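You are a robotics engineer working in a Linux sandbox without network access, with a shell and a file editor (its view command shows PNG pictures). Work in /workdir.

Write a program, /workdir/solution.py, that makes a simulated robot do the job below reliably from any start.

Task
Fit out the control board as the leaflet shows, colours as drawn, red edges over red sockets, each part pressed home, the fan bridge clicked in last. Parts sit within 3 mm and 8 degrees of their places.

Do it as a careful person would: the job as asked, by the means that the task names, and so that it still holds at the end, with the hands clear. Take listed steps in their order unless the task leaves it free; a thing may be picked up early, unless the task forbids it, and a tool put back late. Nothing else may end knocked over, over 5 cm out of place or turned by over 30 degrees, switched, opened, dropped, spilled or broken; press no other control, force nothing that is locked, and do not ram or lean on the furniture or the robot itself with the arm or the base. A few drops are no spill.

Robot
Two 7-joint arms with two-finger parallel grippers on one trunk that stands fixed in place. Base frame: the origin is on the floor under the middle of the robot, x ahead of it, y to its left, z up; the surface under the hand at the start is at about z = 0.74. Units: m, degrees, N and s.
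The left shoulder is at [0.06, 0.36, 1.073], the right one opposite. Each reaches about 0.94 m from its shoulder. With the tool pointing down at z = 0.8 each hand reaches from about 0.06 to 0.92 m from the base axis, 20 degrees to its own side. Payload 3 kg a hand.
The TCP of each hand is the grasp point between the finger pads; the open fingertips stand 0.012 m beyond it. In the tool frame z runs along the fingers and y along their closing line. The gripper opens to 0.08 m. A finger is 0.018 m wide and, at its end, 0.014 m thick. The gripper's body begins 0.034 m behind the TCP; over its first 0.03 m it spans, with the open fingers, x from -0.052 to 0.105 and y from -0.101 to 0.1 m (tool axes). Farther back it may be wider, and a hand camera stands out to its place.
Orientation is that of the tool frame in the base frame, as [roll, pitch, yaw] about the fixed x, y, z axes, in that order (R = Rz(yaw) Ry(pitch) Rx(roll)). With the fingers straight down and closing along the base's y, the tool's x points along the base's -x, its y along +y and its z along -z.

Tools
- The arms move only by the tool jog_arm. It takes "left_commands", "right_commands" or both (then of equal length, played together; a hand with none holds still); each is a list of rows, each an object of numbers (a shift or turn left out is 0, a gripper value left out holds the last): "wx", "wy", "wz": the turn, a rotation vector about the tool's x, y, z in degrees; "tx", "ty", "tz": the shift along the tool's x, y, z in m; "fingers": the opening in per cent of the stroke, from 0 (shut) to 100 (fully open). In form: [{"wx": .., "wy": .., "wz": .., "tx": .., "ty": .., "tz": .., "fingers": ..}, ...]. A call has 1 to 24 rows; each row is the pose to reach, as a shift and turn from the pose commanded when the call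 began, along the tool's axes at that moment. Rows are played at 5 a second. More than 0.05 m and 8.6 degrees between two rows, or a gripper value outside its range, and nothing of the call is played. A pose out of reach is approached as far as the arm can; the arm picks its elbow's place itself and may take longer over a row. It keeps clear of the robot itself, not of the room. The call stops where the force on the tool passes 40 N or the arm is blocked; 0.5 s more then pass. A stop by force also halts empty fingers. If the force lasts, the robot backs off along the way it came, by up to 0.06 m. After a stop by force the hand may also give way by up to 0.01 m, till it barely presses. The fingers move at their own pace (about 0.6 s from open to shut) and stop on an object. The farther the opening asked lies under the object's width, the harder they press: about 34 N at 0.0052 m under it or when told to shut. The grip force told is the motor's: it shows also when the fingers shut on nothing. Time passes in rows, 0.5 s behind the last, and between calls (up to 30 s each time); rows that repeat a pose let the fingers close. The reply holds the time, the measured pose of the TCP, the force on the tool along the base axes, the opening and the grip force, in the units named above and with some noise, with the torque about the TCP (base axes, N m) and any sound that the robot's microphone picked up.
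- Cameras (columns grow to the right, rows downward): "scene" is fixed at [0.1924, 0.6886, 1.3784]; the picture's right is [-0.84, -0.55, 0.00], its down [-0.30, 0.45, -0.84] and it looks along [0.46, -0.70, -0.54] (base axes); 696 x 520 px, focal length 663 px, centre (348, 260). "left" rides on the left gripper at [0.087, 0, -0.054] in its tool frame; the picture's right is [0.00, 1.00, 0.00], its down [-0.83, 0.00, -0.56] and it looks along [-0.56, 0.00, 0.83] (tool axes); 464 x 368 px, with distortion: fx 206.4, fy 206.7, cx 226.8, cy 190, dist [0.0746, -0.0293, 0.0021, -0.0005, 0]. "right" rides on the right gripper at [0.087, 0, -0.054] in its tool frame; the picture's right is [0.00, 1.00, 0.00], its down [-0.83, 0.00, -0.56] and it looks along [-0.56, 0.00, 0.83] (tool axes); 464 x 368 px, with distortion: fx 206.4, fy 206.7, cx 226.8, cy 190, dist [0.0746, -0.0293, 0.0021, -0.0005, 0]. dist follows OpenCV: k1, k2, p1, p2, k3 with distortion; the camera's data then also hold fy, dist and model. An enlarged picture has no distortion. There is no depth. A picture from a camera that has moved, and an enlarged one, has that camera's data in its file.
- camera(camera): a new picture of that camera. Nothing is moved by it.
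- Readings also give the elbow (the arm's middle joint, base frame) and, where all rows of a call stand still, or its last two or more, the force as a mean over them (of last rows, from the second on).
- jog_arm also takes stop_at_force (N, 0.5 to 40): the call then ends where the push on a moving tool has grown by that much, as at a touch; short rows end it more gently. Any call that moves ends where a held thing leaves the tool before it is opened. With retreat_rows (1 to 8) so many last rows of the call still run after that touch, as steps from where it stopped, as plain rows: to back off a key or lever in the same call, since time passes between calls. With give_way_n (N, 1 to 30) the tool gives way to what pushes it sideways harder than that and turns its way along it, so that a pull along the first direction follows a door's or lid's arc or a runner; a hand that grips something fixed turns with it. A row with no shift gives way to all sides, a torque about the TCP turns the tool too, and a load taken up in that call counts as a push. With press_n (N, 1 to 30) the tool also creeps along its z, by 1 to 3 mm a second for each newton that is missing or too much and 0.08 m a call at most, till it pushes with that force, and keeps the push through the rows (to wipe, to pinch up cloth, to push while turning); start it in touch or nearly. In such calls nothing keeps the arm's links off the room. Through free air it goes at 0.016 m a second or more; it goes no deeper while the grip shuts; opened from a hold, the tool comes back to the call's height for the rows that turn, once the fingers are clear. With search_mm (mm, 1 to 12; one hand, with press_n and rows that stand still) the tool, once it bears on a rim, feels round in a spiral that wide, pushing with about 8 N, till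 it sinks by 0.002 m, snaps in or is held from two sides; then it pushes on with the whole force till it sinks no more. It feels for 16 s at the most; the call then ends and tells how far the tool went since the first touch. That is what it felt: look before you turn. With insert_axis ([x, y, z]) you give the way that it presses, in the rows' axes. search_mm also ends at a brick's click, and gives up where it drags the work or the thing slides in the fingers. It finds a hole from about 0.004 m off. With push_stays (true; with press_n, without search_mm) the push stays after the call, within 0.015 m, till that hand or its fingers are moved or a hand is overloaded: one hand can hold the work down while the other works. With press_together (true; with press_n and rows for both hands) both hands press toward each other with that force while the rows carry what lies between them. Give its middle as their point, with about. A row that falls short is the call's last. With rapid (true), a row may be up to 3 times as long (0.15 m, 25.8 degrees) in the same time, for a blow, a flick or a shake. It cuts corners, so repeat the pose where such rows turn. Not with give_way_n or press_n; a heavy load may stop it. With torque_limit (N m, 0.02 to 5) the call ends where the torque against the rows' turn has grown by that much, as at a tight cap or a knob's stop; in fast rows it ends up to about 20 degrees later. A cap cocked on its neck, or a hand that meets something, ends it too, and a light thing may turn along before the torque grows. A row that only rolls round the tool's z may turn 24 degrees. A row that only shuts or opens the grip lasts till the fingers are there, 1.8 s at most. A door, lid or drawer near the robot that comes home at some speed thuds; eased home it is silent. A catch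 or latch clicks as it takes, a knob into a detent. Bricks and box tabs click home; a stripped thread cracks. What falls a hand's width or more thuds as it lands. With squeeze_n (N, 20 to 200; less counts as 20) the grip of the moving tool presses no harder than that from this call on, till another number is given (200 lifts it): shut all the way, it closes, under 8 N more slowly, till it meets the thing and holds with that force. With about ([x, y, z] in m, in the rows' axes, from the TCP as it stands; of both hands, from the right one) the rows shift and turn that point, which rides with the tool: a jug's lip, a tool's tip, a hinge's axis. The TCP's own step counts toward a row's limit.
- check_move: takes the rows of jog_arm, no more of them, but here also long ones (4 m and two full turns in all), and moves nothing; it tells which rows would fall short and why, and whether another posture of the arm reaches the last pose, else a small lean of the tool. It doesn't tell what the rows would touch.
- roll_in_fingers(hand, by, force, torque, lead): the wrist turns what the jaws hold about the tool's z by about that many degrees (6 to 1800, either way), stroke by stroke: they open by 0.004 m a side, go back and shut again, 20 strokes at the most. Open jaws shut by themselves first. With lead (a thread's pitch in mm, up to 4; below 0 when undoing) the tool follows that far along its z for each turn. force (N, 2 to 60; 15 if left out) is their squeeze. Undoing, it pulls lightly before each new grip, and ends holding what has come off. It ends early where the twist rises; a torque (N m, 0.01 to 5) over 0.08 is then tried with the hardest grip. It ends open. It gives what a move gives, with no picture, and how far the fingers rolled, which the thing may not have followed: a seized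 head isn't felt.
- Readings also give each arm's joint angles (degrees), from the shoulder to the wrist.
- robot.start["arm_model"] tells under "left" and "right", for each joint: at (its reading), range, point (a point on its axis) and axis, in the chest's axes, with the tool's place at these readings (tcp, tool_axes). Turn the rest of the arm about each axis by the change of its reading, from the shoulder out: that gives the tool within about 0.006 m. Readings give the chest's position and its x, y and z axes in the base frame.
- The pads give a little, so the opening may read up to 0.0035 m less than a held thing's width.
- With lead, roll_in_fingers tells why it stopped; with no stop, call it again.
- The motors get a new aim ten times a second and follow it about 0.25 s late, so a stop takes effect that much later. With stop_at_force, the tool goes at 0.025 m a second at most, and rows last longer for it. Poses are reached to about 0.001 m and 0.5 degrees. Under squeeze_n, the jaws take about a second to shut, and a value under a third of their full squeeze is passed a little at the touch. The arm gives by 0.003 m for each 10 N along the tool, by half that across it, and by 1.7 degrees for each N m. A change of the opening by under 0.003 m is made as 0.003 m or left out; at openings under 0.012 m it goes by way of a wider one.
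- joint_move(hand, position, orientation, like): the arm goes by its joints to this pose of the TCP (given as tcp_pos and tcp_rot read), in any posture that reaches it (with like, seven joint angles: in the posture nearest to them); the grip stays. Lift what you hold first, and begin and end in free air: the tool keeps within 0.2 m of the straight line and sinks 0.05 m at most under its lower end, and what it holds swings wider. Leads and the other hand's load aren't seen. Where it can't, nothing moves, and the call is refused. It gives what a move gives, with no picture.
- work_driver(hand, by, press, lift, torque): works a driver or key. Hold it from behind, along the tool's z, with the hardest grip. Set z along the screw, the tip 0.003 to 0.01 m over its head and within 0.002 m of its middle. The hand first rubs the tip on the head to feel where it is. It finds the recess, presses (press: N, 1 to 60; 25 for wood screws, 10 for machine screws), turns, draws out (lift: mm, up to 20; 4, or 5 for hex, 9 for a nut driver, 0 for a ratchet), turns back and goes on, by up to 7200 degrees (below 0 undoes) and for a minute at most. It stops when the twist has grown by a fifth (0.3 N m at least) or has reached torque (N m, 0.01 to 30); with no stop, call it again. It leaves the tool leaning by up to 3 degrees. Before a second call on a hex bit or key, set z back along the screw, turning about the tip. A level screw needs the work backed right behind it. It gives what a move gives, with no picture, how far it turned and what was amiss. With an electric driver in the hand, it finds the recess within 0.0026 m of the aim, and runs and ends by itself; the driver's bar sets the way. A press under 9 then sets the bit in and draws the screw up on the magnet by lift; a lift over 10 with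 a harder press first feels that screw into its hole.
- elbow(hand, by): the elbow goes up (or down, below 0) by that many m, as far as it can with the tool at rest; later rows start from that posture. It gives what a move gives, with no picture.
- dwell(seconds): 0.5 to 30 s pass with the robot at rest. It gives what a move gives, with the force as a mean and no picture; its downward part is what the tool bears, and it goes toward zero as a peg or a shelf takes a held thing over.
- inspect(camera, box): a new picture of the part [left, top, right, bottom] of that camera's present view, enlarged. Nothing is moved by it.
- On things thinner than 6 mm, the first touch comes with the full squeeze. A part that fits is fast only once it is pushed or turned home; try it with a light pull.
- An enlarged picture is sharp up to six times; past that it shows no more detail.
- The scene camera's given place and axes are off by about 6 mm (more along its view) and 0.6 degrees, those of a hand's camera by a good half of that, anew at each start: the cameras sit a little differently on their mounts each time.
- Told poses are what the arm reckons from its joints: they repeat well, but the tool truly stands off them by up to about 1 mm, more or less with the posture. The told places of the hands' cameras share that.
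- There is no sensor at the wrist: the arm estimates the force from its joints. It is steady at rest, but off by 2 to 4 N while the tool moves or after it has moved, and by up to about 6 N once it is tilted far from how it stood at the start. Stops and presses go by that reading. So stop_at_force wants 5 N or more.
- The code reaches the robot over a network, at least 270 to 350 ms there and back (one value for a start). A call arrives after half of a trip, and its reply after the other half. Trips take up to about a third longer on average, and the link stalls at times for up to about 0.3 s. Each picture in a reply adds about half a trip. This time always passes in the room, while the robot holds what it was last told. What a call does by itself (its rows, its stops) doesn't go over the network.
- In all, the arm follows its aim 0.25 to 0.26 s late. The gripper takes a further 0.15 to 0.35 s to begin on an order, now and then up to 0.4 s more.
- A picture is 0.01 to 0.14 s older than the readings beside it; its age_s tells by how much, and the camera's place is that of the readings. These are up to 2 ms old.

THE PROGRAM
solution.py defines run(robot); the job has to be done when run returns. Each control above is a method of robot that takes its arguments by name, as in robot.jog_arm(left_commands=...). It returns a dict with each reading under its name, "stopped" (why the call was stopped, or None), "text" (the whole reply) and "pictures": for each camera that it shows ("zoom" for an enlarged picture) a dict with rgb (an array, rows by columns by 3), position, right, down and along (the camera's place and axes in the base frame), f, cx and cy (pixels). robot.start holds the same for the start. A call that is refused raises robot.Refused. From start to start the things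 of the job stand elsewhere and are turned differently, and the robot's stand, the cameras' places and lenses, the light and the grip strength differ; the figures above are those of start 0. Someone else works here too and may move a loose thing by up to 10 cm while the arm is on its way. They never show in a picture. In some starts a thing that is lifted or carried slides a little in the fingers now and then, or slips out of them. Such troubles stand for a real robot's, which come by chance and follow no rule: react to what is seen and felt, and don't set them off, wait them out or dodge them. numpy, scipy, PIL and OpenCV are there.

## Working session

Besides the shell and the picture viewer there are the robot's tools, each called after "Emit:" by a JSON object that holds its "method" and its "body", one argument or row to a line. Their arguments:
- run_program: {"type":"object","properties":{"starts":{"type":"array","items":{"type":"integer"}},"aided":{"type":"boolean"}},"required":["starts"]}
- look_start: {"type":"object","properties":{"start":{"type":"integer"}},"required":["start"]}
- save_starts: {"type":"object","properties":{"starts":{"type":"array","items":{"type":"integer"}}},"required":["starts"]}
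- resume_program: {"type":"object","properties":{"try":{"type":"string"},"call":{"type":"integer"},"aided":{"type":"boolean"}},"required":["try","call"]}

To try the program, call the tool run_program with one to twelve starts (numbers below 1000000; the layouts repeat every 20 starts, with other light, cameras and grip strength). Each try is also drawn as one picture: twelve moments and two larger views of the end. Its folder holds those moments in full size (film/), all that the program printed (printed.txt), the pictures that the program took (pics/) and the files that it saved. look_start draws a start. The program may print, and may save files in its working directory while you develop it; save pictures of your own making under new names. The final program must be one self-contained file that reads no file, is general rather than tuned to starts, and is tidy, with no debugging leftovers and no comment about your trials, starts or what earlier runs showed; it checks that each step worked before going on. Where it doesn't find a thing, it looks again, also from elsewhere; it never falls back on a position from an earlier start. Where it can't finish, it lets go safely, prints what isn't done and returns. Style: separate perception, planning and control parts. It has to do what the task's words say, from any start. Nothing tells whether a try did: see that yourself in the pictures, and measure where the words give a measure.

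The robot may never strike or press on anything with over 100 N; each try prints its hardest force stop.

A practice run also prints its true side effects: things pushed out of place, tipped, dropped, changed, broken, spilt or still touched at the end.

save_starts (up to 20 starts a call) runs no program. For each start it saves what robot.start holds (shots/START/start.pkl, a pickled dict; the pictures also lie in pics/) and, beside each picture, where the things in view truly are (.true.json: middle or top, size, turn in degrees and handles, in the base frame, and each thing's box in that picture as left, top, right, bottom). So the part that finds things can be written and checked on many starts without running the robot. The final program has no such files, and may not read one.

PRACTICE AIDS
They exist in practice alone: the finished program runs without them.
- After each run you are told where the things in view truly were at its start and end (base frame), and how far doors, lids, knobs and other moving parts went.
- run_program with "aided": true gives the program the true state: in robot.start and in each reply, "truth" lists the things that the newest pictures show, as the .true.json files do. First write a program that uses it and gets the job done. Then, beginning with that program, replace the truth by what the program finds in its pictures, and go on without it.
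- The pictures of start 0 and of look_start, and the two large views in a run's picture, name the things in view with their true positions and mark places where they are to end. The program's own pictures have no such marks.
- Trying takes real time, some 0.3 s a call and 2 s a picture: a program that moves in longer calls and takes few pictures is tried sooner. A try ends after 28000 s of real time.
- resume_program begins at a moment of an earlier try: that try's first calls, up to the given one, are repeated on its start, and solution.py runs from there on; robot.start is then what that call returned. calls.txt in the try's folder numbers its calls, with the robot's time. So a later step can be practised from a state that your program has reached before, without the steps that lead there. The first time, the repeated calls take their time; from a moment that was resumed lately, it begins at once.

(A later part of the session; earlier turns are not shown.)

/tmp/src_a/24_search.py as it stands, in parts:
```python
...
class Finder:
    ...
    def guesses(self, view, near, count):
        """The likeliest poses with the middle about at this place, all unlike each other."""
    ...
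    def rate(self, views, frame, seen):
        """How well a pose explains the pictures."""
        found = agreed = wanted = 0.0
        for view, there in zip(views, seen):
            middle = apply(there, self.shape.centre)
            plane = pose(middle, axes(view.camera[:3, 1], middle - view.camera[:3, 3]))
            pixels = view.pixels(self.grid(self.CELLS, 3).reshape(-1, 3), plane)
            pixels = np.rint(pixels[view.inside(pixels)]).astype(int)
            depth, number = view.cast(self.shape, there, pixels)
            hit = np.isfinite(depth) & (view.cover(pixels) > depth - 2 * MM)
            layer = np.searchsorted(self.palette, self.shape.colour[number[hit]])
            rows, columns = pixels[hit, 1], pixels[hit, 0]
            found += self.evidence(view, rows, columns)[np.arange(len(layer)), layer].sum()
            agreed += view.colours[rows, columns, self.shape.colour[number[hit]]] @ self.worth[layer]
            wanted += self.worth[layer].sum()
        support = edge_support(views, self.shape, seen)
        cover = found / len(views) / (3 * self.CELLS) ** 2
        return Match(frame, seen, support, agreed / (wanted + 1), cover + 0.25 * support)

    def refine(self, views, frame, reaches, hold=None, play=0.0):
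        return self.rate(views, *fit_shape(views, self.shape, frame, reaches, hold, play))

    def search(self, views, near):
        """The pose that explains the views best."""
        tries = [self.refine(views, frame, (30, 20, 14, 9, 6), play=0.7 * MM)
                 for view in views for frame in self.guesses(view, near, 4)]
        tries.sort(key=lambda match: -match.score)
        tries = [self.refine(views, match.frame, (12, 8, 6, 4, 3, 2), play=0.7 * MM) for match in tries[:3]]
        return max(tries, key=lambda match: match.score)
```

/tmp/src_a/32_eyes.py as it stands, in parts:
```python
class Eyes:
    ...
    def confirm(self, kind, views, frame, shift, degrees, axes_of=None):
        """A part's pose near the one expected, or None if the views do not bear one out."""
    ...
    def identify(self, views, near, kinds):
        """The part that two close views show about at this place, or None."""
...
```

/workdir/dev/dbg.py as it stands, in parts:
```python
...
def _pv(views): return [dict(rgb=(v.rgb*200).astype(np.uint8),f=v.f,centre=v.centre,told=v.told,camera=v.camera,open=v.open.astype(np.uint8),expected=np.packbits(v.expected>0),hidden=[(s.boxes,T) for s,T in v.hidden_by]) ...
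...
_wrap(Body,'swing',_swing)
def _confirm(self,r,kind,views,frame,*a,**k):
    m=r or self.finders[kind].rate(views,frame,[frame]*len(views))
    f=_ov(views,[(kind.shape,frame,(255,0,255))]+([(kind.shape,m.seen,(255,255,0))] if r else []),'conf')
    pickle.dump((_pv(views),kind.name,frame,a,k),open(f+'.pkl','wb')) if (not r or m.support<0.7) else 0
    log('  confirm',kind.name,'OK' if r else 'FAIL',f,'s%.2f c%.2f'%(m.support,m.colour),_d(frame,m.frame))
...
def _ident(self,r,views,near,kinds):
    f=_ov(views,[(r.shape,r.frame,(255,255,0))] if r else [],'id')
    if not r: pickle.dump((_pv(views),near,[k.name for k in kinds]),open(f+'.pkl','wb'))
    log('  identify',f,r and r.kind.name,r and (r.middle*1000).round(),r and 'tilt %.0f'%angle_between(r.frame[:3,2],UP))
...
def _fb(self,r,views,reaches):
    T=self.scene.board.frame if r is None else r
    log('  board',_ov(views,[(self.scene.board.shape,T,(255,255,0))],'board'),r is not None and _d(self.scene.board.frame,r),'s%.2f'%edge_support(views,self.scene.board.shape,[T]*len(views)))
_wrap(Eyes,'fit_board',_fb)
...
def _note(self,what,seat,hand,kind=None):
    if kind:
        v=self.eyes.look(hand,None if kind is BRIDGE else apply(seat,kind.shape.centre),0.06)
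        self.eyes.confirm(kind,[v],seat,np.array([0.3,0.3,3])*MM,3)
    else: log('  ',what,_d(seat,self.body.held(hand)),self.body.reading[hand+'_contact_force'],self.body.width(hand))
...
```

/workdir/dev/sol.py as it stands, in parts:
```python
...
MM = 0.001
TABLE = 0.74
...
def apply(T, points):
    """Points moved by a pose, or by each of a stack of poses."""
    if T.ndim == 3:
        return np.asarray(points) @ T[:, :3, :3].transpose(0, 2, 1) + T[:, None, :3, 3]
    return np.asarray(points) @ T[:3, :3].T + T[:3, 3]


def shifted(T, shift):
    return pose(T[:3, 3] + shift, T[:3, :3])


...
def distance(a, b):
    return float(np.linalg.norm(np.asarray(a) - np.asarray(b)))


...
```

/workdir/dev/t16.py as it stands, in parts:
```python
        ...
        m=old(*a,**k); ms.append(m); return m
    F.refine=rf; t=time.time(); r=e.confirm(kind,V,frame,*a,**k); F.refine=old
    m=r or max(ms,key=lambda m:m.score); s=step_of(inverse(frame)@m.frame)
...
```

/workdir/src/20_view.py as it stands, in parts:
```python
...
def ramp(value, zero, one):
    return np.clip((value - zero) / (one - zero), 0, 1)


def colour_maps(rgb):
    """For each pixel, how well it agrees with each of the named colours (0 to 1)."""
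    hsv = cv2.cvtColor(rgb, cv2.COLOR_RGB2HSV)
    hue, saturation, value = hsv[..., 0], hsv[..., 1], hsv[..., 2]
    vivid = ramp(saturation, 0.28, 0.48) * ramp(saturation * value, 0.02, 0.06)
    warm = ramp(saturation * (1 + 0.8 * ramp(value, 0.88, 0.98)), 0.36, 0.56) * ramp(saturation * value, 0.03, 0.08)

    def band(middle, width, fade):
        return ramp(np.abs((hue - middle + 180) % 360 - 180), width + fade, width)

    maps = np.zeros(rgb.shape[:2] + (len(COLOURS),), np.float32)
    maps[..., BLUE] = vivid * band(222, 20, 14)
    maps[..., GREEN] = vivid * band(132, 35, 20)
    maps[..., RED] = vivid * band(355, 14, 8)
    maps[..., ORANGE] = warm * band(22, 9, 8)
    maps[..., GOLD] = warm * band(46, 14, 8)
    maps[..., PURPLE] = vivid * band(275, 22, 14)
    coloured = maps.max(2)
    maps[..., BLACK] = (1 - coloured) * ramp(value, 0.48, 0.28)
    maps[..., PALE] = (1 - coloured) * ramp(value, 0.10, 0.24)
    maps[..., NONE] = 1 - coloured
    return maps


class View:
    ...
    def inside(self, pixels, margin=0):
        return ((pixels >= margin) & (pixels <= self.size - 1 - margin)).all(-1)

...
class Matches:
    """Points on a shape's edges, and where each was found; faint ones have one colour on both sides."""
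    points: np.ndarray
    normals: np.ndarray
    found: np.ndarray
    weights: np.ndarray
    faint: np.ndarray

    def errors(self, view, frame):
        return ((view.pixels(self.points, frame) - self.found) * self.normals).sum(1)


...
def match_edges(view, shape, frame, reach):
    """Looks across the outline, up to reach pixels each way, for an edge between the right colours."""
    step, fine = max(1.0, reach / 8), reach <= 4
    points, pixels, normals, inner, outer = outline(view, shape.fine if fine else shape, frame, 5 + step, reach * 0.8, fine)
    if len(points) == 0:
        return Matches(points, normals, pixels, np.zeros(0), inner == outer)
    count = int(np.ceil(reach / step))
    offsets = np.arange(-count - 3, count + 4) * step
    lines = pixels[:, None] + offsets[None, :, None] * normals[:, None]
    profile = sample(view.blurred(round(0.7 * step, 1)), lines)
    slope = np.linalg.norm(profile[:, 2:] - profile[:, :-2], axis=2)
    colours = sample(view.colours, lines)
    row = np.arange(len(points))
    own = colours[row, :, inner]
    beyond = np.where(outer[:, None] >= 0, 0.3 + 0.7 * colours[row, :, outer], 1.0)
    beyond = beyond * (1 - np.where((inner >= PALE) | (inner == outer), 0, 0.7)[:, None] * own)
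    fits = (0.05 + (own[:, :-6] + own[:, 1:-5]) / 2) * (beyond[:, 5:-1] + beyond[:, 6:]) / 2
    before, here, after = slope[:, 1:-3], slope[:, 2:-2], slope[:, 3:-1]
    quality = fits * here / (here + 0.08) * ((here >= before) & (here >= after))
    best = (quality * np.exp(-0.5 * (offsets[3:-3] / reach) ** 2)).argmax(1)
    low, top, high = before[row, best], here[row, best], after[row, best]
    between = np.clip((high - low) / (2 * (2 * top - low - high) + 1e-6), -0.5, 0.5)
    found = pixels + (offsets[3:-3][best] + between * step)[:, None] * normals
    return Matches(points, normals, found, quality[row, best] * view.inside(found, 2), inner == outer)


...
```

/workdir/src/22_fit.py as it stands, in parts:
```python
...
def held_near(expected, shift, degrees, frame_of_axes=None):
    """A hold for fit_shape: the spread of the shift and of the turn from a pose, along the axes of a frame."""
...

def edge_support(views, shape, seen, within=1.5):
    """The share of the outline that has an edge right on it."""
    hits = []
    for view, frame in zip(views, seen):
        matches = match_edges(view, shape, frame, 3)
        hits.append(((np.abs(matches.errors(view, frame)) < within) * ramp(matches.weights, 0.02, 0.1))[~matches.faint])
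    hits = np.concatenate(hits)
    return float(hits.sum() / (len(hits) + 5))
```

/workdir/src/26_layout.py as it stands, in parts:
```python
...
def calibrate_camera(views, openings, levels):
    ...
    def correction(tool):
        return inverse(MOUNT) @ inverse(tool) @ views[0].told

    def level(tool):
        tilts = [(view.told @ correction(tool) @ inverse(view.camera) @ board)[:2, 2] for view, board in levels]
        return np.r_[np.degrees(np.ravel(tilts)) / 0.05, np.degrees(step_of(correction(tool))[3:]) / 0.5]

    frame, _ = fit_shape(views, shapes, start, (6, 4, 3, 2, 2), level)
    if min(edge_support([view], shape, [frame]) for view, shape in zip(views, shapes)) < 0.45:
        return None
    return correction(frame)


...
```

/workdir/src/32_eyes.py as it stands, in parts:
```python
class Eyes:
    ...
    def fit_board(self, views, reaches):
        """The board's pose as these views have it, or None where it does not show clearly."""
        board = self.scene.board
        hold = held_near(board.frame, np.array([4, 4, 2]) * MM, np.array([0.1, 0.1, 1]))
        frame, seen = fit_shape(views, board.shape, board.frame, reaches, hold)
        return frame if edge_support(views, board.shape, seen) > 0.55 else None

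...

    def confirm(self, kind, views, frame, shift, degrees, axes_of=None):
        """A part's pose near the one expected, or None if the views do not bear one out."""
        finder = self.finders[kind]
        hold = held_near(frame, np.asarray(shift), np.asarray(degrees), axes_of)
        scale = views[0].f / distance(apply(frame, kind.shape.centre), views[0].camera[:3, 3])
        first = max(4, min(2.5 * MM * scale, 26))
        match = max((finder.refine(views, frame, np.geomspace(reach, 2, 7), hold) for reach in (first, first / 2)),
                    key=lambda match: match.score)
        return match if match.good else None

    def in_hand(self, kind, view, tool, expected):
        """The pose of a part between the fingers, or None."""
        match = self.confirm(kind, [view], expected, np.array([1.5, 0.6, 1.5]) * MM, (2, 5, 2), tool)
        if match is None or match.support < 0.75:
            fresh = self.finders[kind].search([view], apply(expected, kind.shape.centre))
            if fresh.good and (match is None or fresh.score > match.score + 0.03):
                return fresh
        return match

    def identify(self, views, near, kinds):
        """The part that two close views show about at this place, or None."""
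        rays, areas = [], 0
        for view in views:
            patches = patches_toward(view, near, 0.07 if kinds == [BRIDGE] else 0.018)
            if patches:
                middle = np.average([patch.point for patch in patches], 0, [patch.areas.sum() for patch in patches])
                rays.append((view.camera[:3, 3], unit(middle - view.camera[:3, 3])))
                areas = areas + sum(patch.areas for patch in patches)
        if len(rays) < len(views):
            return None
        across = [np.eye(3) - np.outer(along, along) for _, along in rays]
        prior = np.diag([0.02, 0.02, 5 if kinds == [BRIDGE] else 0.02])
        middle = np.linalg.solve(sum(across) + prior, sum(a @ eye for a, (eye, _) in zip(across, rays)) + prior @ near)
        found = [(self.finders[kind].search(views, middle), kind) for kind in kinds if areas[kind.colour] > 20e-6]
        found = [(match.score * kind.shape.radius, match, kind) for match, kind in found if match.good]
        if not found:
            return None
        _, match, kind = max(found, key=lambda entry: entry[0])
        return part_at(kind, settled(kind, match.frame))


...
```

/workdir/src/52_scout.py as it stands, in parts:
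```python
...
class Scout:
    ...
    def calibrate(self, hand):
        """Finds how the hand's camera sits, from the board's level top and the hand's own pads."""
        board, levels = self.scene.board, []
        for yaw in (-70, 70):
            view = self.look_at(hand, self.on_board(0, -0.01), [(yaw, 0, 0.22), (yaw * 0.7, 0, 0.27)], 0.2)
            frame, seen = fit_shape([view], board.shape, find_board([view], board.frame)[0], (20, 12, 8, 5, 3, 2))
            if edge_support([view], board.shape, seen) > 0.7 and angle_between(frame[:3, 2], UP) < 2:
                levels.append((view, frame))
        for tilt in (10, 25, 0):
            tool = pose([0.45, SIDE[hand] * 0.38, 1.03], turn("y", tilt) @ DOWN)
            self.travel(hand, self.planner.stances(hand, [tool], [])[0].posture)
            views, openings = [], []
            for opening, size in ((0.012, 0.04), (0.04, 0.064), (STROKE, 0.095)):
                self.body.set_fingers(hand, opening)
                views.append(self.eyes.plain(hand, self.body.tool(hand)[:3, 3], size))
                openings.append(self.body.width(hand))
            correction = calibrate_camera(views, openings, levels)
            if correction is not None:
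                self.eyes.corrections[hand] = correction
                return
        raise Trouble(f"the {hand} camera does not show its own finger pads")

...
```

```bash
cd /workdir && cat dev/t8.py; python - <<'E'
def sub(p,a,b,n=1):
    s=open(p).read(); assert s.count(a)>=1,(p,a); open(p,'w').write(s.replace(a,b))
sub('src/20_view.py'," * (1 + 0.8 * ramp(value, 0.88, 0.98))","")
sub('src/20_view.py','''    weights: np.ndarray
    faint''','''    weights: np.ndarray
    clearness: np.ndarray
    faint''')
sub('src/20_view.py','pixels, np.zeros(0), inner == outer)','pixels, np.zeros(0), np.zeros(0), inner == outer)')
sub('src/20_view.py','fits = (0.05 + (own','fits = ((0.15 if fine else 0.05) + (own')
sub('src/20_view.py','''    return Matches(points, normals, found, quality[row, best] * view.inside(found, 2), inner == outer)''','''    weights = quality[row, best] * view.inside(found, 2)
    clearness = ramp(top, 0.012, 0.04) * (0.6 + 0.4 * ramp(fits[row, best], 0.15, 0.4)) * (weights > 0)
    return Matches(points, normals, found, weights, clearness, inner == outer)''')
s=open('src/22_fit.py').read()
s=s[:s.index("def edge_support")]+'''def edge_support(views, shape, seen):
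    """The share of the outline that has an edge right on it, and the length by which found edges outdo missing ones."""
    hits, length = [], 0.0
    for view, frame in zip(views, seen):
        matches = match_edges(view, shape, frame, 3)
        found = (np.abs(matches.errors(view, frame)) < 1.5) * matches.clearness
        hits.append(found[~matches.faint])
        length += (found - 0.4).sum() * 6 * distance(apply(frame, shape.centre), view.camera[:3, 3]) / view.f
    hits = np.concatenate(hits)
    return float(hits.sum() / (len(hits) + 5)), length / len(views)
'''
open('src/22_fit.py','w').write(s)
sub('src/24_search.py','support = edge_support(views, self.shape, seen)','support, length = edge_support(views, self.shape, seen)')
sub('src/24_search.py','cover + 0.25 * support)','cover + 0.1 * support + 0.012 * length / self.shape.radius)')
sub('src/26_layout.py','[frame]) for view, shape in zip(views, shapes)) < 0.45','[frame])[0] for view, shape in zip(views, shapes)) < 0.45')
sub('src/32_eyes.py','board.shape, seen) > 0.55','board.shape, seen)[0] > 0.55')
sub('src/52_scout.py','board.shape, seen) > 0.7','board.shape, seen)[0] > 0.7')
sub('dev/dbg.py','[T]*len(views)))','[T]*len(views))[0])')
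s=open('src/24_search.py').read()
s=s[:s.index("    def search(self")]+'''    def near(self, view, frame, hold):
        """The pose near this one that explains a view best."""
        scale = view.f / distance(apply(frame, self.shape.centre), view.camera[:3, 3])
        tries = [self.refine([view], frame, np.geomspace(min(3 * MM * scale, 26), 2, 8), hold)]
        for x, y in [(0, 0)] + [(x, y) for x in (-1, 0, 1) for y in (-1, 0, 1) if x or y] + [(2, 0), (-2, 0), (0, 2), (0, -2)]:
            if max(match.support for match in tries) > 0.88:
                break
            start = shifted(frame, view.camera[:3, :2] @ [x, y] * 1.3 * MM)
            tries.append(self.refine([view], start, (10, 7, 5, 4, 3, 2), hold))
        return self.refine([view], max(tries, key=lambda match: match.score).frame, (6, 4, 4, 3, 2), hold)

    def search(self, views, near, floor=-np.inf):
        """The pose that explains the views best, of those that keep above a floor."""
        def worth(match):
            return match.score - (apply(match.frame, self.shape.corners)[:, 2].min() < floor - 3 * MM)

        tries = []
        for frame in itertools.chain(*zip(*(self.guesses(view, near, 10) for view in views))):
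            tries.append(self.refine(views, frame, (30, 20, 14, 9, 6, 4), play=0.7 * MM))
            if len(tries) >= 6 and max(tries, key=worth).support > 0.8:
                break
        tries.sort(key=worth, reverse=True)
        return max((self.refine(views, match.frame, (12, 8, 6, 4, 3, 2), play=0.7 * MM) for match in tries[:3]), key=worth)
'''
open('src/24_search.py','w').write(s)
s=open('src/32_eyes.py').read()
old=s[s.index("    def confirm("):s.index("    def identify(")]
new='''    def confirm(self, kind, view, frame, shift, degrees, axes_of=None):
        """A part's pose near the one expected, or None if the view does not bear one out."""
        match = self.finders[kind].near(view, frame, held_near(frame, np.asarray(shift), np.asarray(degrees), axes_of))
        return match if match.good else None

    def in_hand(self, kind, view, tool, expected):
        """The pose of a part between the fingers, or None."""
        match = self.confirm(kind, view, expected, np.array([1.2, 0.6, 1.2]) * MM, (1.5, 3, 1.5), tool)
        if match is None or match.support < 0.72:
            fresh = self.finders[kind].search([view], apply(expected, kind.shape.centre))
            if fresh.good and (match is None or fresh.score > match.score + 0.03):
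                return fresh
        return match

'''
s=s.replace(old,new).replace("self.finders[kind].search(views, middle)","self.finders[kind].search(views, middle, TABLE)")
open('src/32_eyes.py','w').write(s)
sub('src/54_fitter.py','kind, [view], ','kind, view, ')
sub('dev/dbg.py',"def _confirm(self,r,kind,views,frame,*a,**k):\n","def _confirm(self,r,kind,view,frame,*a,**k):\n    views=[view]\n")
sub('dev/dbg.py'," if (not r or m.support<0.7) else 0","")
sub('dev/dbg.py',"if not r: pickle.dump((_pv(views),near","pickle.dump((_pv(views),near")
sub('dev/dbg.py',"confirm(kind,[v],","confirm(kind,v,")
sub('dev/t16.py',"e.confirm(kind,V,","e.confirm(kind,V[0],")
E
dev/build.sh; cd dev; python t16.py ../runs/01[12]_start*/o*conf.pkl | cut -c5-
```

```text
from dv import *
from multiprocessing import Pool
cal=pickle.load(open('calib1.pkl','rb')); cal0=pickle.load(open('calib0.pkl','rb'))
KK={'stepper driver':[BLUE_DRIVER,GOLD_DRIVER],'terminal plug':[PLUG],'relay':[RELAY],'blade fuse':[RED_FUSE,YELLOW_FUSE],'firmware stick':[STICK],'radio module':[RADIO],'fan bridge':[BRIDGE]}
FF={k:Finder(k.shape) for ks in KK.values() for k in ks}
BS=board_shape((RED,GOLD))
def balance(v):
    p=v.rgb.reshape(-1,3); s=1-p.min(1)/(p.max(1)+1e-3); p=p[(s<0.3)&(p.max(1)>0.3)]; m=np.median(p,0); return m.mean()/m
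def one(s):
    cv2.setNumThreads(1); out=[]
    bal={h:balance(load(f'../data/{s}/{h}_side0.pkl')) for h in HANDS}
    for f in sorted(glob.glob(f'../data/{s}/p??_0.pkl')):
        r=pickle.load(open(f,'rb')); t=r['thing']; h=r['hand']
        vs=[load(g,cal[s,h],bal[h]) for g in (f,f.replace('_0.pkl','_1.pkl'))]
        for v in vs: v.expect(BS,cal0[s,h][1],1.5*MM,False); v.block(fingers(0.08),v.told@inverse(MOUNT))
        ks=KK[t['name']]; k=max(ks,key=lambda k:sum((v.colours[120:250,170:290,k.colour]*(1-v.expected[120:250,170:290,k.colour])).sum() for v in vs)*(3 if k.colour==BLUE else 1))
        t0=time.time(); m=FF[k].search(vs,np.array(t['centre'])+np.random.uniform(-4,4,3)*MM)
        e=(apply(m.frame,k.shape.centre)-t['centre'])*1000; tilt=angle_between(m.frame[:3,2],UP)
        out.append((s,f[-9:-6],k.name,t['tilt'],tilt,e,m.support,m.colour,m.frame,time.time()-t0,[overlay(v,[(k.shape,T)],0.6) for v,T in zip(vs,m.seen)]))
    return out
if __name__=='__main__':
    R=[o for oo in Pool(2).map(one,range(20)) for o in oo]; pickle.dump([r[:10] for r in R],open('parts.pkl','wb'))
    for n in sorted(set(r[2] for r in R)):
        Q=[r for r in R if r[2]==n]; print(n,len(Q),'tilt err',np.percentile([abs(r[3]-r[4]) for r in Q],[50,90,100]),'pos',np.percentile([np.linalg.norm(r[5]) for r in Q],[50,90,100]),'sup',np.percentile([r[6] for r in Q],[0,10,50]),'col',np.percentile([r[7] for r in Q],[0,10,50]),'t %.1f'%np.mean([r[9] for r in Q]))
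    bad=sorted(R,key=lambda r:-(abs(r[3]-r[4])/4+np.linalg.norm(r[5])/4+max(0,0.6-r[6])*6))[:12]
    tile([i for r in bad for i in r[10]],6,'a',names=[x for r in bad for x in (f'{r[0]} {r[1]} {r[3]} {r[4]:.0f}',f'{np.linalg.norm(r[5]):.1f} s{r[6]:.2f} c{r[7]:.2f}')])
011_start0/o017_conf.pkl FAIL s0.48 c0.80 [-2.46  0.83 -0.23] [0.05 0.09 0.4 ] 0.55s
011_start0/o021_conf.pkl OK   s0.57 c0.85 [-0.2   0.38  0.21] [-0.36  1.25 -0.47] 0.31s
011_start0/o022_conf.pkl FAIL s0.04 c0.08 [ 0.12 -0.79  0.13] [ 0.24  0.17 -0.16] 0.54s
011_start0/o031_conf.pkl FAIL s0.33 c0.21 [-0.02 -0.23 -1.27] [ 1.28 -0.48  0.73] 0.33s
011_start0/o033_conf.pkl FAIL s0.38 c0.79 [ 2.41 -1.21  0.55] [ 4.24 -2.72 -1.06] 0.58s
011_start0/o037_conf.pkl OK   s0.55 c0.85 [-0.66  0.6   1.24] [ 0.06 -0.1  -0.03] 0.51s
011_start0/o038_conf.pkl OK   s0.97 c0.90 [-0.05 -0.01 -0.07] [ 0.03 -0.13 -0.01] 0.09s
011_start0/o039_conf.pkl OK   s0.60 c0.83 [ 0.2   0.2  -0.51] [-0.19 -0.04 -0.3 ] 0.53s
011_start0/o040_conf.pkl OK   s0.63 c0.77 [-0.6   0.92 -1.26] [-0.18  0.55 -0.24] 0.48s
011_start0/o041_conf.pkl OK   s0.64 c0.79 [ 0.07  0.65 -0.73] [-0.23  1.06 -0.6 ] 0.60s
011_start0/o042_conf.pkl OK   s0.57 c0.81 [-0.08  0.44 -0.56] [-0.08  0.6   0.53] 0.56s
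011_start0/o043_conf.pkl OK   s0.62 c0.82 [-0.09  0.4  -0.53] [-0.12  0.54  0.33] 0.58s
011_start4/o017_conf.pkl FAIL s0.47 c0.88 [ 1.78 -0.41 -1.54] [0.2  1.16 0.49] 0.51s
011_start4/o018_conf.pkl OK   s0.79 c0.78 [ 0.37 -0.05 -1.26] [0.25 0.55 0.03] 0.65s
011_start4/o019_conf.pkl FAIL s0.43 c0.86 [ 1.6   0.28 -2.38] [0.32 1.39 0.49] 0.61s
011_start4/o020_conf.pkl OK   s0.77 c0.78 [ 0.38 -0.07 -1.28] [0.48 0.54 0.06] 0.50s
011_start4/o021_conf.pkl FAIL s0.43 c0.87 [ 1.94  0.59 -2.28] [0.2  1.57 0.36] 0.49s
011_start4/o022_conf.pkl OK   s0.77 c0.78 [ 0.38 -0.05 -1.26] [0.22 0.54 0.04] 0.58s
011_start4/o023_conf.pkl FAIL s0.43 c0.88 [ 1.63  0.35 -2.24] [-0.    1.33  0.38] 0.57s
011_start4/o027_conf.pkl FAIL s0.54 c0.82 [0.03 0.42 0.33] [-0.84  0.41  0.25] 0.36s
011_start4/o030_conf.pkl OK   s0.73 c0.84 [-0.47  1.61 -1.97] [-0.21 -0.32 -0.36] 0.59s
011_start4/o031_conf.pkl OK   s0.64 c0.85 [-1.76 -0.25 -1.08] [-0.34 -1.5   0.39] 0.55s
011_start4/o032_conf.pkl OK   s0.60 c0.96 [ 0.06  0.09 -0.6 ] [-1.46 -3.15  0.64] 0.54s
011_start4/o034_conf.pkl OK   s0.65 c0.92 [ 0.27 -0.4   3.24] [6.8  3.26 0.38] 0.32s
011_start4/o035_conf.pkl OK   s0.73 c0.78 [-0.99 -0.66  0.64] [ 0.03 -0.19 -0.32] 0.48s
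011_start4/o037_conf.pkl FAIL s0.47 c0.82 [-0.09 -0.66 -0.37] [-0.35  1.01 -0.08] 0.58s
011_start4/o038_conf.pkl OK   s0.78 c0.80 [-0.04 -0.03 -0.22] [0.07 0.31 0.08] 0.62s
011_start4/o039_conf.pkl FAIL s0.46 c0.83 [ 0.69 -0.47  0.23] [ 0.44  1.02 -0.3 ] 0.56s
011_start4/o040_conf.pkl OK   s0.76 c0.81 [-0.05 -0.06 -0.55] [ 0.35  0.03 -0.02] 0.68s
011_start4/o041_conf.pkl FAIL s0.46 c0.83 [ 0.59 -0.55  0.09] [ 0.06  1.17 -0.36] 0.60s
011_start4/o042_conf.pkl OK   s0.69 c0.80 [-0.25  0.96 -0.67] [-0.54  0.87  0.32] 0.56s
011_start4/o043_conf.pkl OK   s0.60 c0.74 [-0.09  1.63 -2.16] [-0.24  1.18 -0.15] 0.53s
011_start4/o044_conf.pkl OK   s0.62 c0.74 [-0.07  1.83 -2.34] [-0.27  1.12 -0.17] 0.54s
011_start4/o045_conf.pkl OK   s0.64 c0.74 [-0.09  1.94 -2.44] [-0.16  1.18 -0.09] 0.58s
012_start0/o015_conf.pkl FAIL s0.50 c0.42 [-2.41 -2.02 -1.07] [-1.27 -1.07  0.2 ] 0.48s
012_start0/o017_conf.pkl FAIL s0.35 c0.71 [ 1.6  -0.41 -0.16] [-3.28 -2.14 -0.09] 0.66s
012_start0/o022_conf.pkl FAIL s0.53 c0.82 [-1.93  0.92 -1.33] [-0.11  1.76 -0.56] 0.60s
012_start0/o023_conf.pkl FAIL s0.50 c0.81 [-2.09  1.24 -0.76] [-0.25  0.45 -0.06] 0.58s
012_start0/o024_conf.pkl FAIL s0.51 c0.80 [-1.35  1.52 -1.37] [ 0.11  0.99 -0.24] 0.55s
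012_start4/o024_conf.pkl FAIL s0.38 c0.73 [0.11 0.18 0.82] [-1.35  9.65 -4.51] 0.32s
012_start4/o027_conf.pkl OK   s0.73 c0.85 [-1.03  1.51 -2.09] [-0.42  0.21 -0.32] 0.53s
012_start4/o028_conf.pkl OK   s0.67 c0.85 [-1.68  0.22 -1.25] [-0.2  -1.68  0.21] 0.53s
012_start4/o032_conf.pkl OK   s0.71 c0.87 [ 0.35  0.19 -1.06] [-0.15  0.58 -0.05] 0.54s
012_start4/o033_conf.pkl OK   s0.67 c0.85 [-1.91  0.4  -2.24] [-0.15 -1.7   0.18] 0.57s
012_start4/o037_conf.pkl OK   s0.72 c0.85 [-0.13  0.74 -0.89] [-0.28  0.51 -0.22] 0.57s
012_start4/o038_conf.pkl OK   s0.66 c0.84 [-1.57  0.25 -1.31] [-0.43 -1.72  0.39] 0.61s
012_start4/o049_conf.pkl FAIL s0.28 c0.43 [-0.03 -0.24 -0.99] [0.01 0.18 2.12] 0.40s
```

```bash
cd /workdir; ls; wc -l src/*.py; cat dev/build.sh
```

```text
data
dev
pics
runs
shots
solution.py
src
start0
v
   101 src/00_head.py
    97 src/10_shape.py
   156 src/12_things.py
   221 src/20_view.py
    57 src/22_fit.py
   127 src/24_search.py
   177 src/26_layout.py
    51 src/30_scene.py
   132 src/32_eyes.py
    85 src/40_arm.py
   166 src/42_room.py
   257 src/44_plan.py
    88 src/50_body.py
   168 src/52_scout.py
   163 src/54_fitter.py
  2046 total
#!/bin/bash
# builds dev/sol.py from src/*; with an argument also writes solution.py (plus optional extra dev file)
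cd /workdir; cat src/*.py > dev/sol.py
if [ "$1" = final ]; then cp dev/sol.py solution.py; elif [ -n "$1" ]; then cat dev/sol.py "$@" > solution.py; fi
```

```bash
cd /workdir; cat src/00_head.py src/10_shape.py src/12_things.py
```

```text
"""Fits out the control board as the leaflet shows.

Every part is found by colour, measured by fitting its shape to enlarged pictures, turned upright
by passing it from hand to hand where it lies on its side, and pressed into its socket.

Parts of this file: geometry, shapes, perception, planning, control, the job.
"""
import copy
import functools
import itertools
from dataclasses import dataclass, field

import cv2
import numpy as np
from scipy.spatial import ConvexHull
from scipy.spatial.transform import Rotation

MM = 0.001
TABLE = 0.74
HANDS = ("left", "right")
OTHER = {"left": "right", "right": "left"}
SIDE = {"left": 1, "right": -1}
UP = np.array([0.0, 0.0, 1.0])


class Trouble(Exception):
    """A step did not work; the job decides whether to try it again."""


# ======================================================================================
# Geometry
# ======================================================================================

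def turn(axis, degrees):
    return Rotation.from_euler(axis, degrees, degrees=True).as_matrix()


def pose(position=(0, 0, 0), rotation=None):
    T = np.eye(4)
    T[:3, 3] = position
    if rotation is not None:
        T[:3, :3] = rotation
    return T


def inverse(T):
    return pose(-T[:3, :3].T @ T[:3, 3], T[:3, :3].T)


def apply(T, points):
    """Points moved by a pose, or by each of a stack of poses."""
    if T.ndim == 3:
        return np.asarray(points) @ T[:, :3, :3].transpose(0, 2, 1) + T[:, None, :3, 3]
    return np.asarray(points) @ T[:3, :3].T + T[:3, 3]


def shifted(T, shift):
    return pose(T[:3, 3] + shift, T[:3, :3])


def twist(step):
    """The pose of a shift (first three numbers) and a rotation vector (last three)."""
    return pose(step[:3], Rotation.from_rotvec(step[3:]).as_matrix())


def step_of(T):
    return np.r_[T[:3, 3], Rotation.from_matrix(T[:3, :3]).as_rotvec()]


def backed(T, by):
    """A tool's pose drawn back along its own fingers."""
    return T @ pose([0, 0, -by])


def angle_of(R):
    return float(np.degrees(np.arccos(np.clip((np.trace(R[:3, :3]) - 1) / 2, -1, 1))))


def angle_between(a, b):
    return float(np.degrees(np.arccos(np.clip(unit(a) @ unit(b), -1, 1))))


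def unit(v):
    v = np.asarray(v, float)
    return v / (np.linalg.norm(v, axis=-1, keepdims=True) + 1e-12)


def distance(a, b):
    return float(np.linalg.norm(np.asarray(a) - np.asarray(b)))


def axes(y, z):
    """The rotation with this z axis whose y axis is nearest to the given one."""
    z = unit(z)
    x = unit(np.cross(y, z))
    return np.column_stack([x, np.cross(z, x), z])


DOWN = np.diag([-1.0, 1.0, -1.0])
HALF_TURN = np.diag([-1.0, -1.0, 1.0, 1.0])


# ======================================================================================
# Shapes
# ======================================================================================

COLOURS = ("none", "blue", "green", "red", "orange", "gold", "purple", "black", "pale")
NONE, BLUE, GREEN, RED, ORANGE, GOLD, PURPLE, BLACK, PALE = range(len(COLOURS))
SLABS = np.array([[1, 0, 0], [0, 1, 0], [0, 0, 1], [1, 1, 0], [1, -1, 0],
                  [1, 0, 1], [1, 0, -1], [0, 1, 1], [0, 1, -1]], float)


def box(x, y, z, colour=NONE, bevel=0.0):
    """A box from its ranges in mm; a single number is a width about zero."""
    ranges = [(-r / 2, r / 2) if np.isscalar(r) else sorted(r) for r in (x, y, z)]
    return np.r_[np.mean(ranges, 1) * MM, np.ptp(ranges, 1) * MM / 2, bevel * MM, colour]


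def about(middle, width):
    return middle - width / 2, middle + width / 2


class Shape:
    """A union of bevelled boxes that share their axes; boxes without a colour show no edges.

    fine is the same shape in more detail, for the last rounds of a fit.
    """

    def __init__(self, boxes, fine=None):
        self.boxes, self.fine = np.array(boxes), fine or self
        self.middle, self.half = self.boxes[:, :3], self.boxes[:, 3:6]
        self.bevel, self.colour = self.boxes[:, 6], self.boxes[:, 7].astype(int)
        reach = self.half @ np.abs(SLABS).T
        reach[:, 3:] -= self.bevel[:, None]
        self.slab_low = self.middle @ SLABS.T - reach
        self.slab_high = self.middle @ SLABS.T + reach
        self.low, self.high = (self.middle - self.half).min(0), (self.middle + self.half).max(0)
        self.centre = (self.low + self.high) / 2
        self.radius = distance(self.low, self.high) / 2
        signs = np.array(list(itertools.product((-1, 1), repeat=3)))
        self.corners = (self.middle[:, None] + signs * self.half[:, None]).reshape(-1, 3)
        self._edges = None

    def cast(self, origin, rays):
        """Depth (inf where it misses) and box number of the first hit of each ray."""
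        count = 9 if self.bevel.any() else 3
        along = (rays @ SLABS[:count].T).T
        scale = (1 / np.where(np.abs(along) < 1e-9, 1e-9, along)).astype(np.float32)
        start = SLABS @ origin
        near = np.zeros((len(self.boxes), len(rays)), np.float32)
        far = np.full_like(near, np.inf)
        for k in range(count):
            a = np.outer((self.slab_low[:, k] - start[k]).astype(np.float32), scale[k])
            b = np.outer((self.slab_high[:, k] - start[k]).astype(np.float32), scale[k])
            np.maximum(near, np.minimum(a, b), out=near)
            np.minimum(far, np.maximum(a, b), out=far)
        near[near > far] = np.inf
        return near.min(0), near.argmin(0)

    def gap(self, points):
        """Distance of each point from the shape, below zero inside it."""
        x, y, z = (np.abs(points[..., k, None] - self.middle[:, k]) - self.half[:, k] for k in range(3))
        outside = np.sqrt(np.maximum(x, 0) ** 2 + np.maximum(y, 0) ** 2 + np.maximum(z, 0) ** 2)
        return (outside + np.minimum(np.maximum(np.maximum(x, y), z), 0)).min(-1)

    def edges(self):
        """Ends of all edges, the normals of the two faces at each, and its box number."""
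        if self._edges is None:
            rows, eye = [], np.eye(3)
            for n, (middle, half, bevel) in enumerate(zip(self.middle, self.half, self.bevel)):
                for i, j, k in itertools.permutations(range(3)):
                    if bevel == 0 and i > j:
                        continue
                    for si, sj in itertools.product((-1, 1), repeat=2):
                        face, other = si * eye[i], sj * eye[j]
                        point = middle + face * half[i] + other * (half[j] - bevel)
                        run = eye[k] * (half[k] - bevel)
                        rows.append(np.r_[point - run, point + run, face, other + face * (bevel > 0), n])
            rows = np.array(rows)
            self._edges = rows[:, 0:3], rows[:, 3:6], rows[:, 6:9], rows[:, 9:12], rows[:, 12].astype(int)
        return self._edges

    def ways_down(self):
        """The directions that can point down while the shape rests firmly on a level surface."""
        ways, corners = np.unique(ConvexHull(self.corners).equations[:, :3].round(4), axis=0), self.corners - self.centre
        tipped = turn("yz", [(10, around) for around in range(0, 360, 5)])[:, :, 2]
        return [way for way in ways
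                if (corners @ axes(way + [0.3, 0.5, 0.7], way) @ tipped.T).max(0).min() > (corners @ way).max()]

    def skin(self, spacing):
        """Points all over the surface, about so far apart."""
        points = []
        for middle, half in zip(self.middle, self.half):
            ticks = [np.linspace(-1, 1, int(np.ceil(2 * h / spacing)) + 1) for h in half]
            grid = np.stack(np.meshgrid(*ticks), -1).reshape(-1, 3)
            points.append(middle + grid[np.abs(grid).max(1) > 0.999] * half)
        return np.concatenate(points)



@dataclass(eq=False)
class Kind:
    """A kind of part. Its frame has z up and lies where the part meets the rim of its socket."""
    name: str
    shape: Shape
    colour: int
    holds: list
    either_way: bool


def module(row, width, colour, body, fine=None):
    """A small circuit board with a red edge on two rows of pins."""
    pins = [box(about(side * row / 2, 0.82), about((n - 3.5) * 2.54, 0.82), (-6.1, 0), GOLD)
            for side in (-1, 1) for n in range(8)]
    return Shape(body + [box((3.4 - width / 2, width / 2), 22.9, (2.45, 3.9), colour),
                         box((-0.1 - width / 2, 3.4 - width / 2), 23.1, (2.35, 4.1), RED),
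                         box(about(-row / 2, 2.4), 19, (0, 2.45), RED),
                         box(about(row / 2, 2.4), 19, (0, 2.45), BLACK)] + pins, fine)


def driver(name, colour):
    sink = box(12.85, 12.85, (3.9, 17.4), colour)
    fins = [box(about(n * 2.93, 1.13), 12.85, (6.5, 17.4), colour) for n in range(-2, 3)]
    fine = module(12.75, 18.7, PALE, fins + [box(12.85, 12.85, (3.9, 6.5), colour)])
    return Kind(name, module(12.75, 18.7, PALE, [sink], fine), colour, [sink, box(18.8, 23, (2.4, 4))], False)


def radio():
    can = box(16.1, 18.1, (3.9, 13.35), PALE, 0.9)
    return Kind("radio module", module(20, 25.9, BLUE, [can]), BLUE, [can, box(26, 23, (2.4, 4))], False)


def relay():
    body = box(22.05, 16, (0, 24), ORANGE, 1.15)
    blades = [box(about(x, 0.75), about(y, 4.2), (-7.9, 0), GOLD) for x in (-6, 6) for y in (-3.25, 3.25)]
    return Kind("relay", Shape([body] + blades), ORANGE, [body], True)


def plug():
    body, nose = box(15.6, (-10.5, 3.8), (0, 14), GREEN, 0.7), box(14, 6.6, (-7, 0.7), GREEN)
    tip = box(14, 6.6, (-8, -3), GREEN, 1)
    return Kind("terminal plug", Shape([body, nose, tip]), GREEN, [body, nose], False)


def fuse(name, colour):
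    body, cap = box(17.9, 3.95, (0, 10), colour, 0.3), box(19.2, 5.25, (10, 12.7), colour, 0.6)
    blades = [box(about(x, 5.2), 0.7, (-6.5, 0)) for x in (-4.7, 4.7)]
    return Kind(name, Shape([body, cap] + blades), colour, [box(19.2, 5.25, (1, 12.7))], True)


def stick():
    body = box(17.05, 8, (0, 30.4), PURPLE, 1.55)
    return Kind("firmware stick", Shape([body, box(12, 4.5, (-10.5, 0))]), PURPLE, [body], True)


def bridge():
    boxes = []
    for side in (-1, 1):
        boxes += [box((side * 47, side * 83.8), 41.9, (25.9, 29.5), ORANGE, 0.5),
                  box(94, (side * 18.2, side * 20.95), (25.9, 29.5), ORANGE, 0.5),
                  box(about(side * 25, 40.1), 40.1, (29.5, 40), BLACK, 0.8),
                  box(about(side * 80, 8.1), 20, (-6, 25.9), ORANGE, 0.3)]
    ends = [box((side * 48, side * 74), 41.9, (25.9, 29.5)) for side in (-1, 1)]
    return Kind("fan bridge", Shape(boxes), ORANGE, [box(90, 41.9, (25.9, 40))] + ends, True)


BLUE_DRIVER, GOLD_DRIVER = driver("blue stepper driver", BLUE), driver("gold stepper driver", GOLD)
RED_FUSE, YELLOW_FUSE = fuse("red fuse", RED), fuse("yellow fuse", GOLD)
RADIO, RELAY, PLUG, STICK, BRIDGE = radio(), relay(), plug(), stick(), bridge()
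STEPS = [BLUE_DRIVER] * 3 + [GOLD_DRIVER, RADIO, RELAY, PLUG, PLUG, YELLOW_FUSE, RED_FUSE, STICK, BRIDGE]

PCB_TOP = 18.0
SOCKET_HEIGHT = {"driver": 7.4, "radio": 7.4, "relay": 8.8, "plug": 8.8, "fuse": 9.0, "stick": 12.8, "bridge": 7.7}
BOARD_SOCKETS = ([("driver", x, 40) for x in (-48, -16, 16, 48)] + [("radio", 40, -4), ("relay", -62, -2)]
                 + [("plug", x, -49) for x in (-76, -38)] + [("fuse", x, -49) for x in (4, 42)]
                 + [("stick", 81, -30), ("bridge", 0, 40)])
HOLDER_SOCKETS = {
    "left": [("driver", -52, 28), ("plug", 0, 28), ("driver", 52, 28),
             ("driver", -52, -28), ("plug", 0, -28), ("relay", 52, -28)],
    "right": [("radio", -52, 28), ("fuse", 0, 28), ("fuse", -52, -28), ("driver", 0, -28), ("stick", 52, -28)]}


def socket_boxes(name, x, y, floor, colour=NONE):
    pieces = {"driver": [(-6.38, 5.65, 23.4, RED), (6.38, 5.65, 23.4, BLACK)],
              "radio": [(-10, 5.65, 23.4, RED), (10, 5.65, 23.4, BLACK)],
              "relay": [(-6, 5.6, 15.35, BLACK), (6, 5.6, 15.35, BLACK)],
              "bridge": [(-80, 14.6, 26.55, BLACK), (80, 14.6, 26.55, BLACK)],
              "plug": [(0, 18.2, 11, NONE)], "fuse": [(0, 19.1, 5.7, colour)], "stick": [(0, 16.6, 9.1, NONE)]}
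    return [box(about(x + offset, width), about(y, length), (floor, floor + SOCKET_HEIGHT[name]), paint)
            for offset, width, length, paint in pieces[name]]


def board_shape(fuse_colours=(NONE, NONE)):
    boxes = [box(229.5, 159.5, (0, 7.3), BLUE, 1.5), box(190, 130, (7.3, PCB_TOP - 1.6)),
             box(199.8, 139.8, (PCB_TOP - 1.6, PCB_TOP), GREEN)]
    paints = iter(fuse_colours)
    for name, x, y in BOARD_SOCKETS:
        boxes += socket_boxes(name, x, y, PCB_TOP, next(paints) if name == "fuse" else NONE)
        if name == "plug":
            boxes.append(box(about(x, 18.2), about(y + 6.5, 1.8), (PCB_TOP, PCB_TOP + 13.8)))
    return Shape(boxes)


def holder_shape(side):
    return Shape([box(160, 110, (0, 4))] + [b for s in HOLDER_SOCKETS[side] for b in socket_boxes(*s, 4)])


CAPACITORS = Shape([box(about(x, 7), about(19, 7), (PCB_TOP, PCB_TOP + 9)) for x in (-64, -32, 0, 32, 64)])
TABLE_TOP = Shape([box(3000, 3000, (-200, 0))])
WALLS = Shape([box(3000, (-900, -590), (0, 1500)), box((420, 900), 3000, (0, 1500))])
LEAFLET = Shape([box(424, (-2, 305), (-8, 1))])
LEAFLET_LEAN = pose(rotation=turn("x", 60))
LEAFLET_PRINT = ["..++......................+........",
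                 ".+#####++.+++++...........+++++....",
                 ".+######+.+++++++++..+....++++++++.",
                 ".+######..++++++++++++++..++++++++.",
                 "...+++#+.+++++++++++++++++++++++++.",
                 ".............+++.+++++++++++++++++.",
                 "........++......+++...+++++......+.",
                 ".......+++......++....+++++......+.",
                 "............+++++++++++++++++......",
                 "...+++.....+++++++++++++++++++++...",
                 "...++++++..+++++++++++++++++++++...",
                 "...++++++.++++++++++++++++++++++...",
                 "..+++++++.++++++++++++++++++++++...",
                 "..+++++++...++++++..++++++.++++....",
                 ".+......+....+++...................",
                 "............#####++.....########...",
                 "...+#++....+#######+....#+####+#...",
                 "..++++++...#########....########...",
                 "..++++++...########+....########...",
                 ".+++++++...++######+....########...",
                 "....++++........+++.....########..."]

MOUNT = pose([0.087, 0, -0.0536], axes([-0.8275, 0, -0.5615], [-0.5615, 0, 0.8275]))
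STROKE, FINGERTIP = 0.08, 0.0122
PALM = Shape([box(42, 202, (-60, -34)), box(62, 206, (-100, -60)), box((-52, -20), 42, (-72, -42)),
              box((78, 108), 30, (-80, -47)), box((30, 80), 16, (-96, -62))])


def fingers(opening):
    near = opening / MM / 2
    return Shape([box(width, (side * (near + inner), side * (near + outer)), reach) for side in (-1, 1)
                  for width, inner, outer, reach in ((17.6, 0, 14, (-6, 12.2)), (19, 7, 19, (-14, -6)),
                                                     (21, 11, 26, (-34, -14)))])


def pads(opening):
    """The black finger pads, as far as they show the hand's camera clean edges."""
    near = opening / MM / 2
    return Shape([box(width, (side * (near + inner), side * (near + outer)), reach, colour) for side in (-1, 1)
                  for width, inner, outer, reach, colour in ((17.4, 2, 9.46, (-5.2, 10.05), BLACK),
                                                             (17.6, -0.5, 2, (-5.4, 11), NONE),
                                                             (19, 7.6, 22, (-30, -4.8), NONE))])
```

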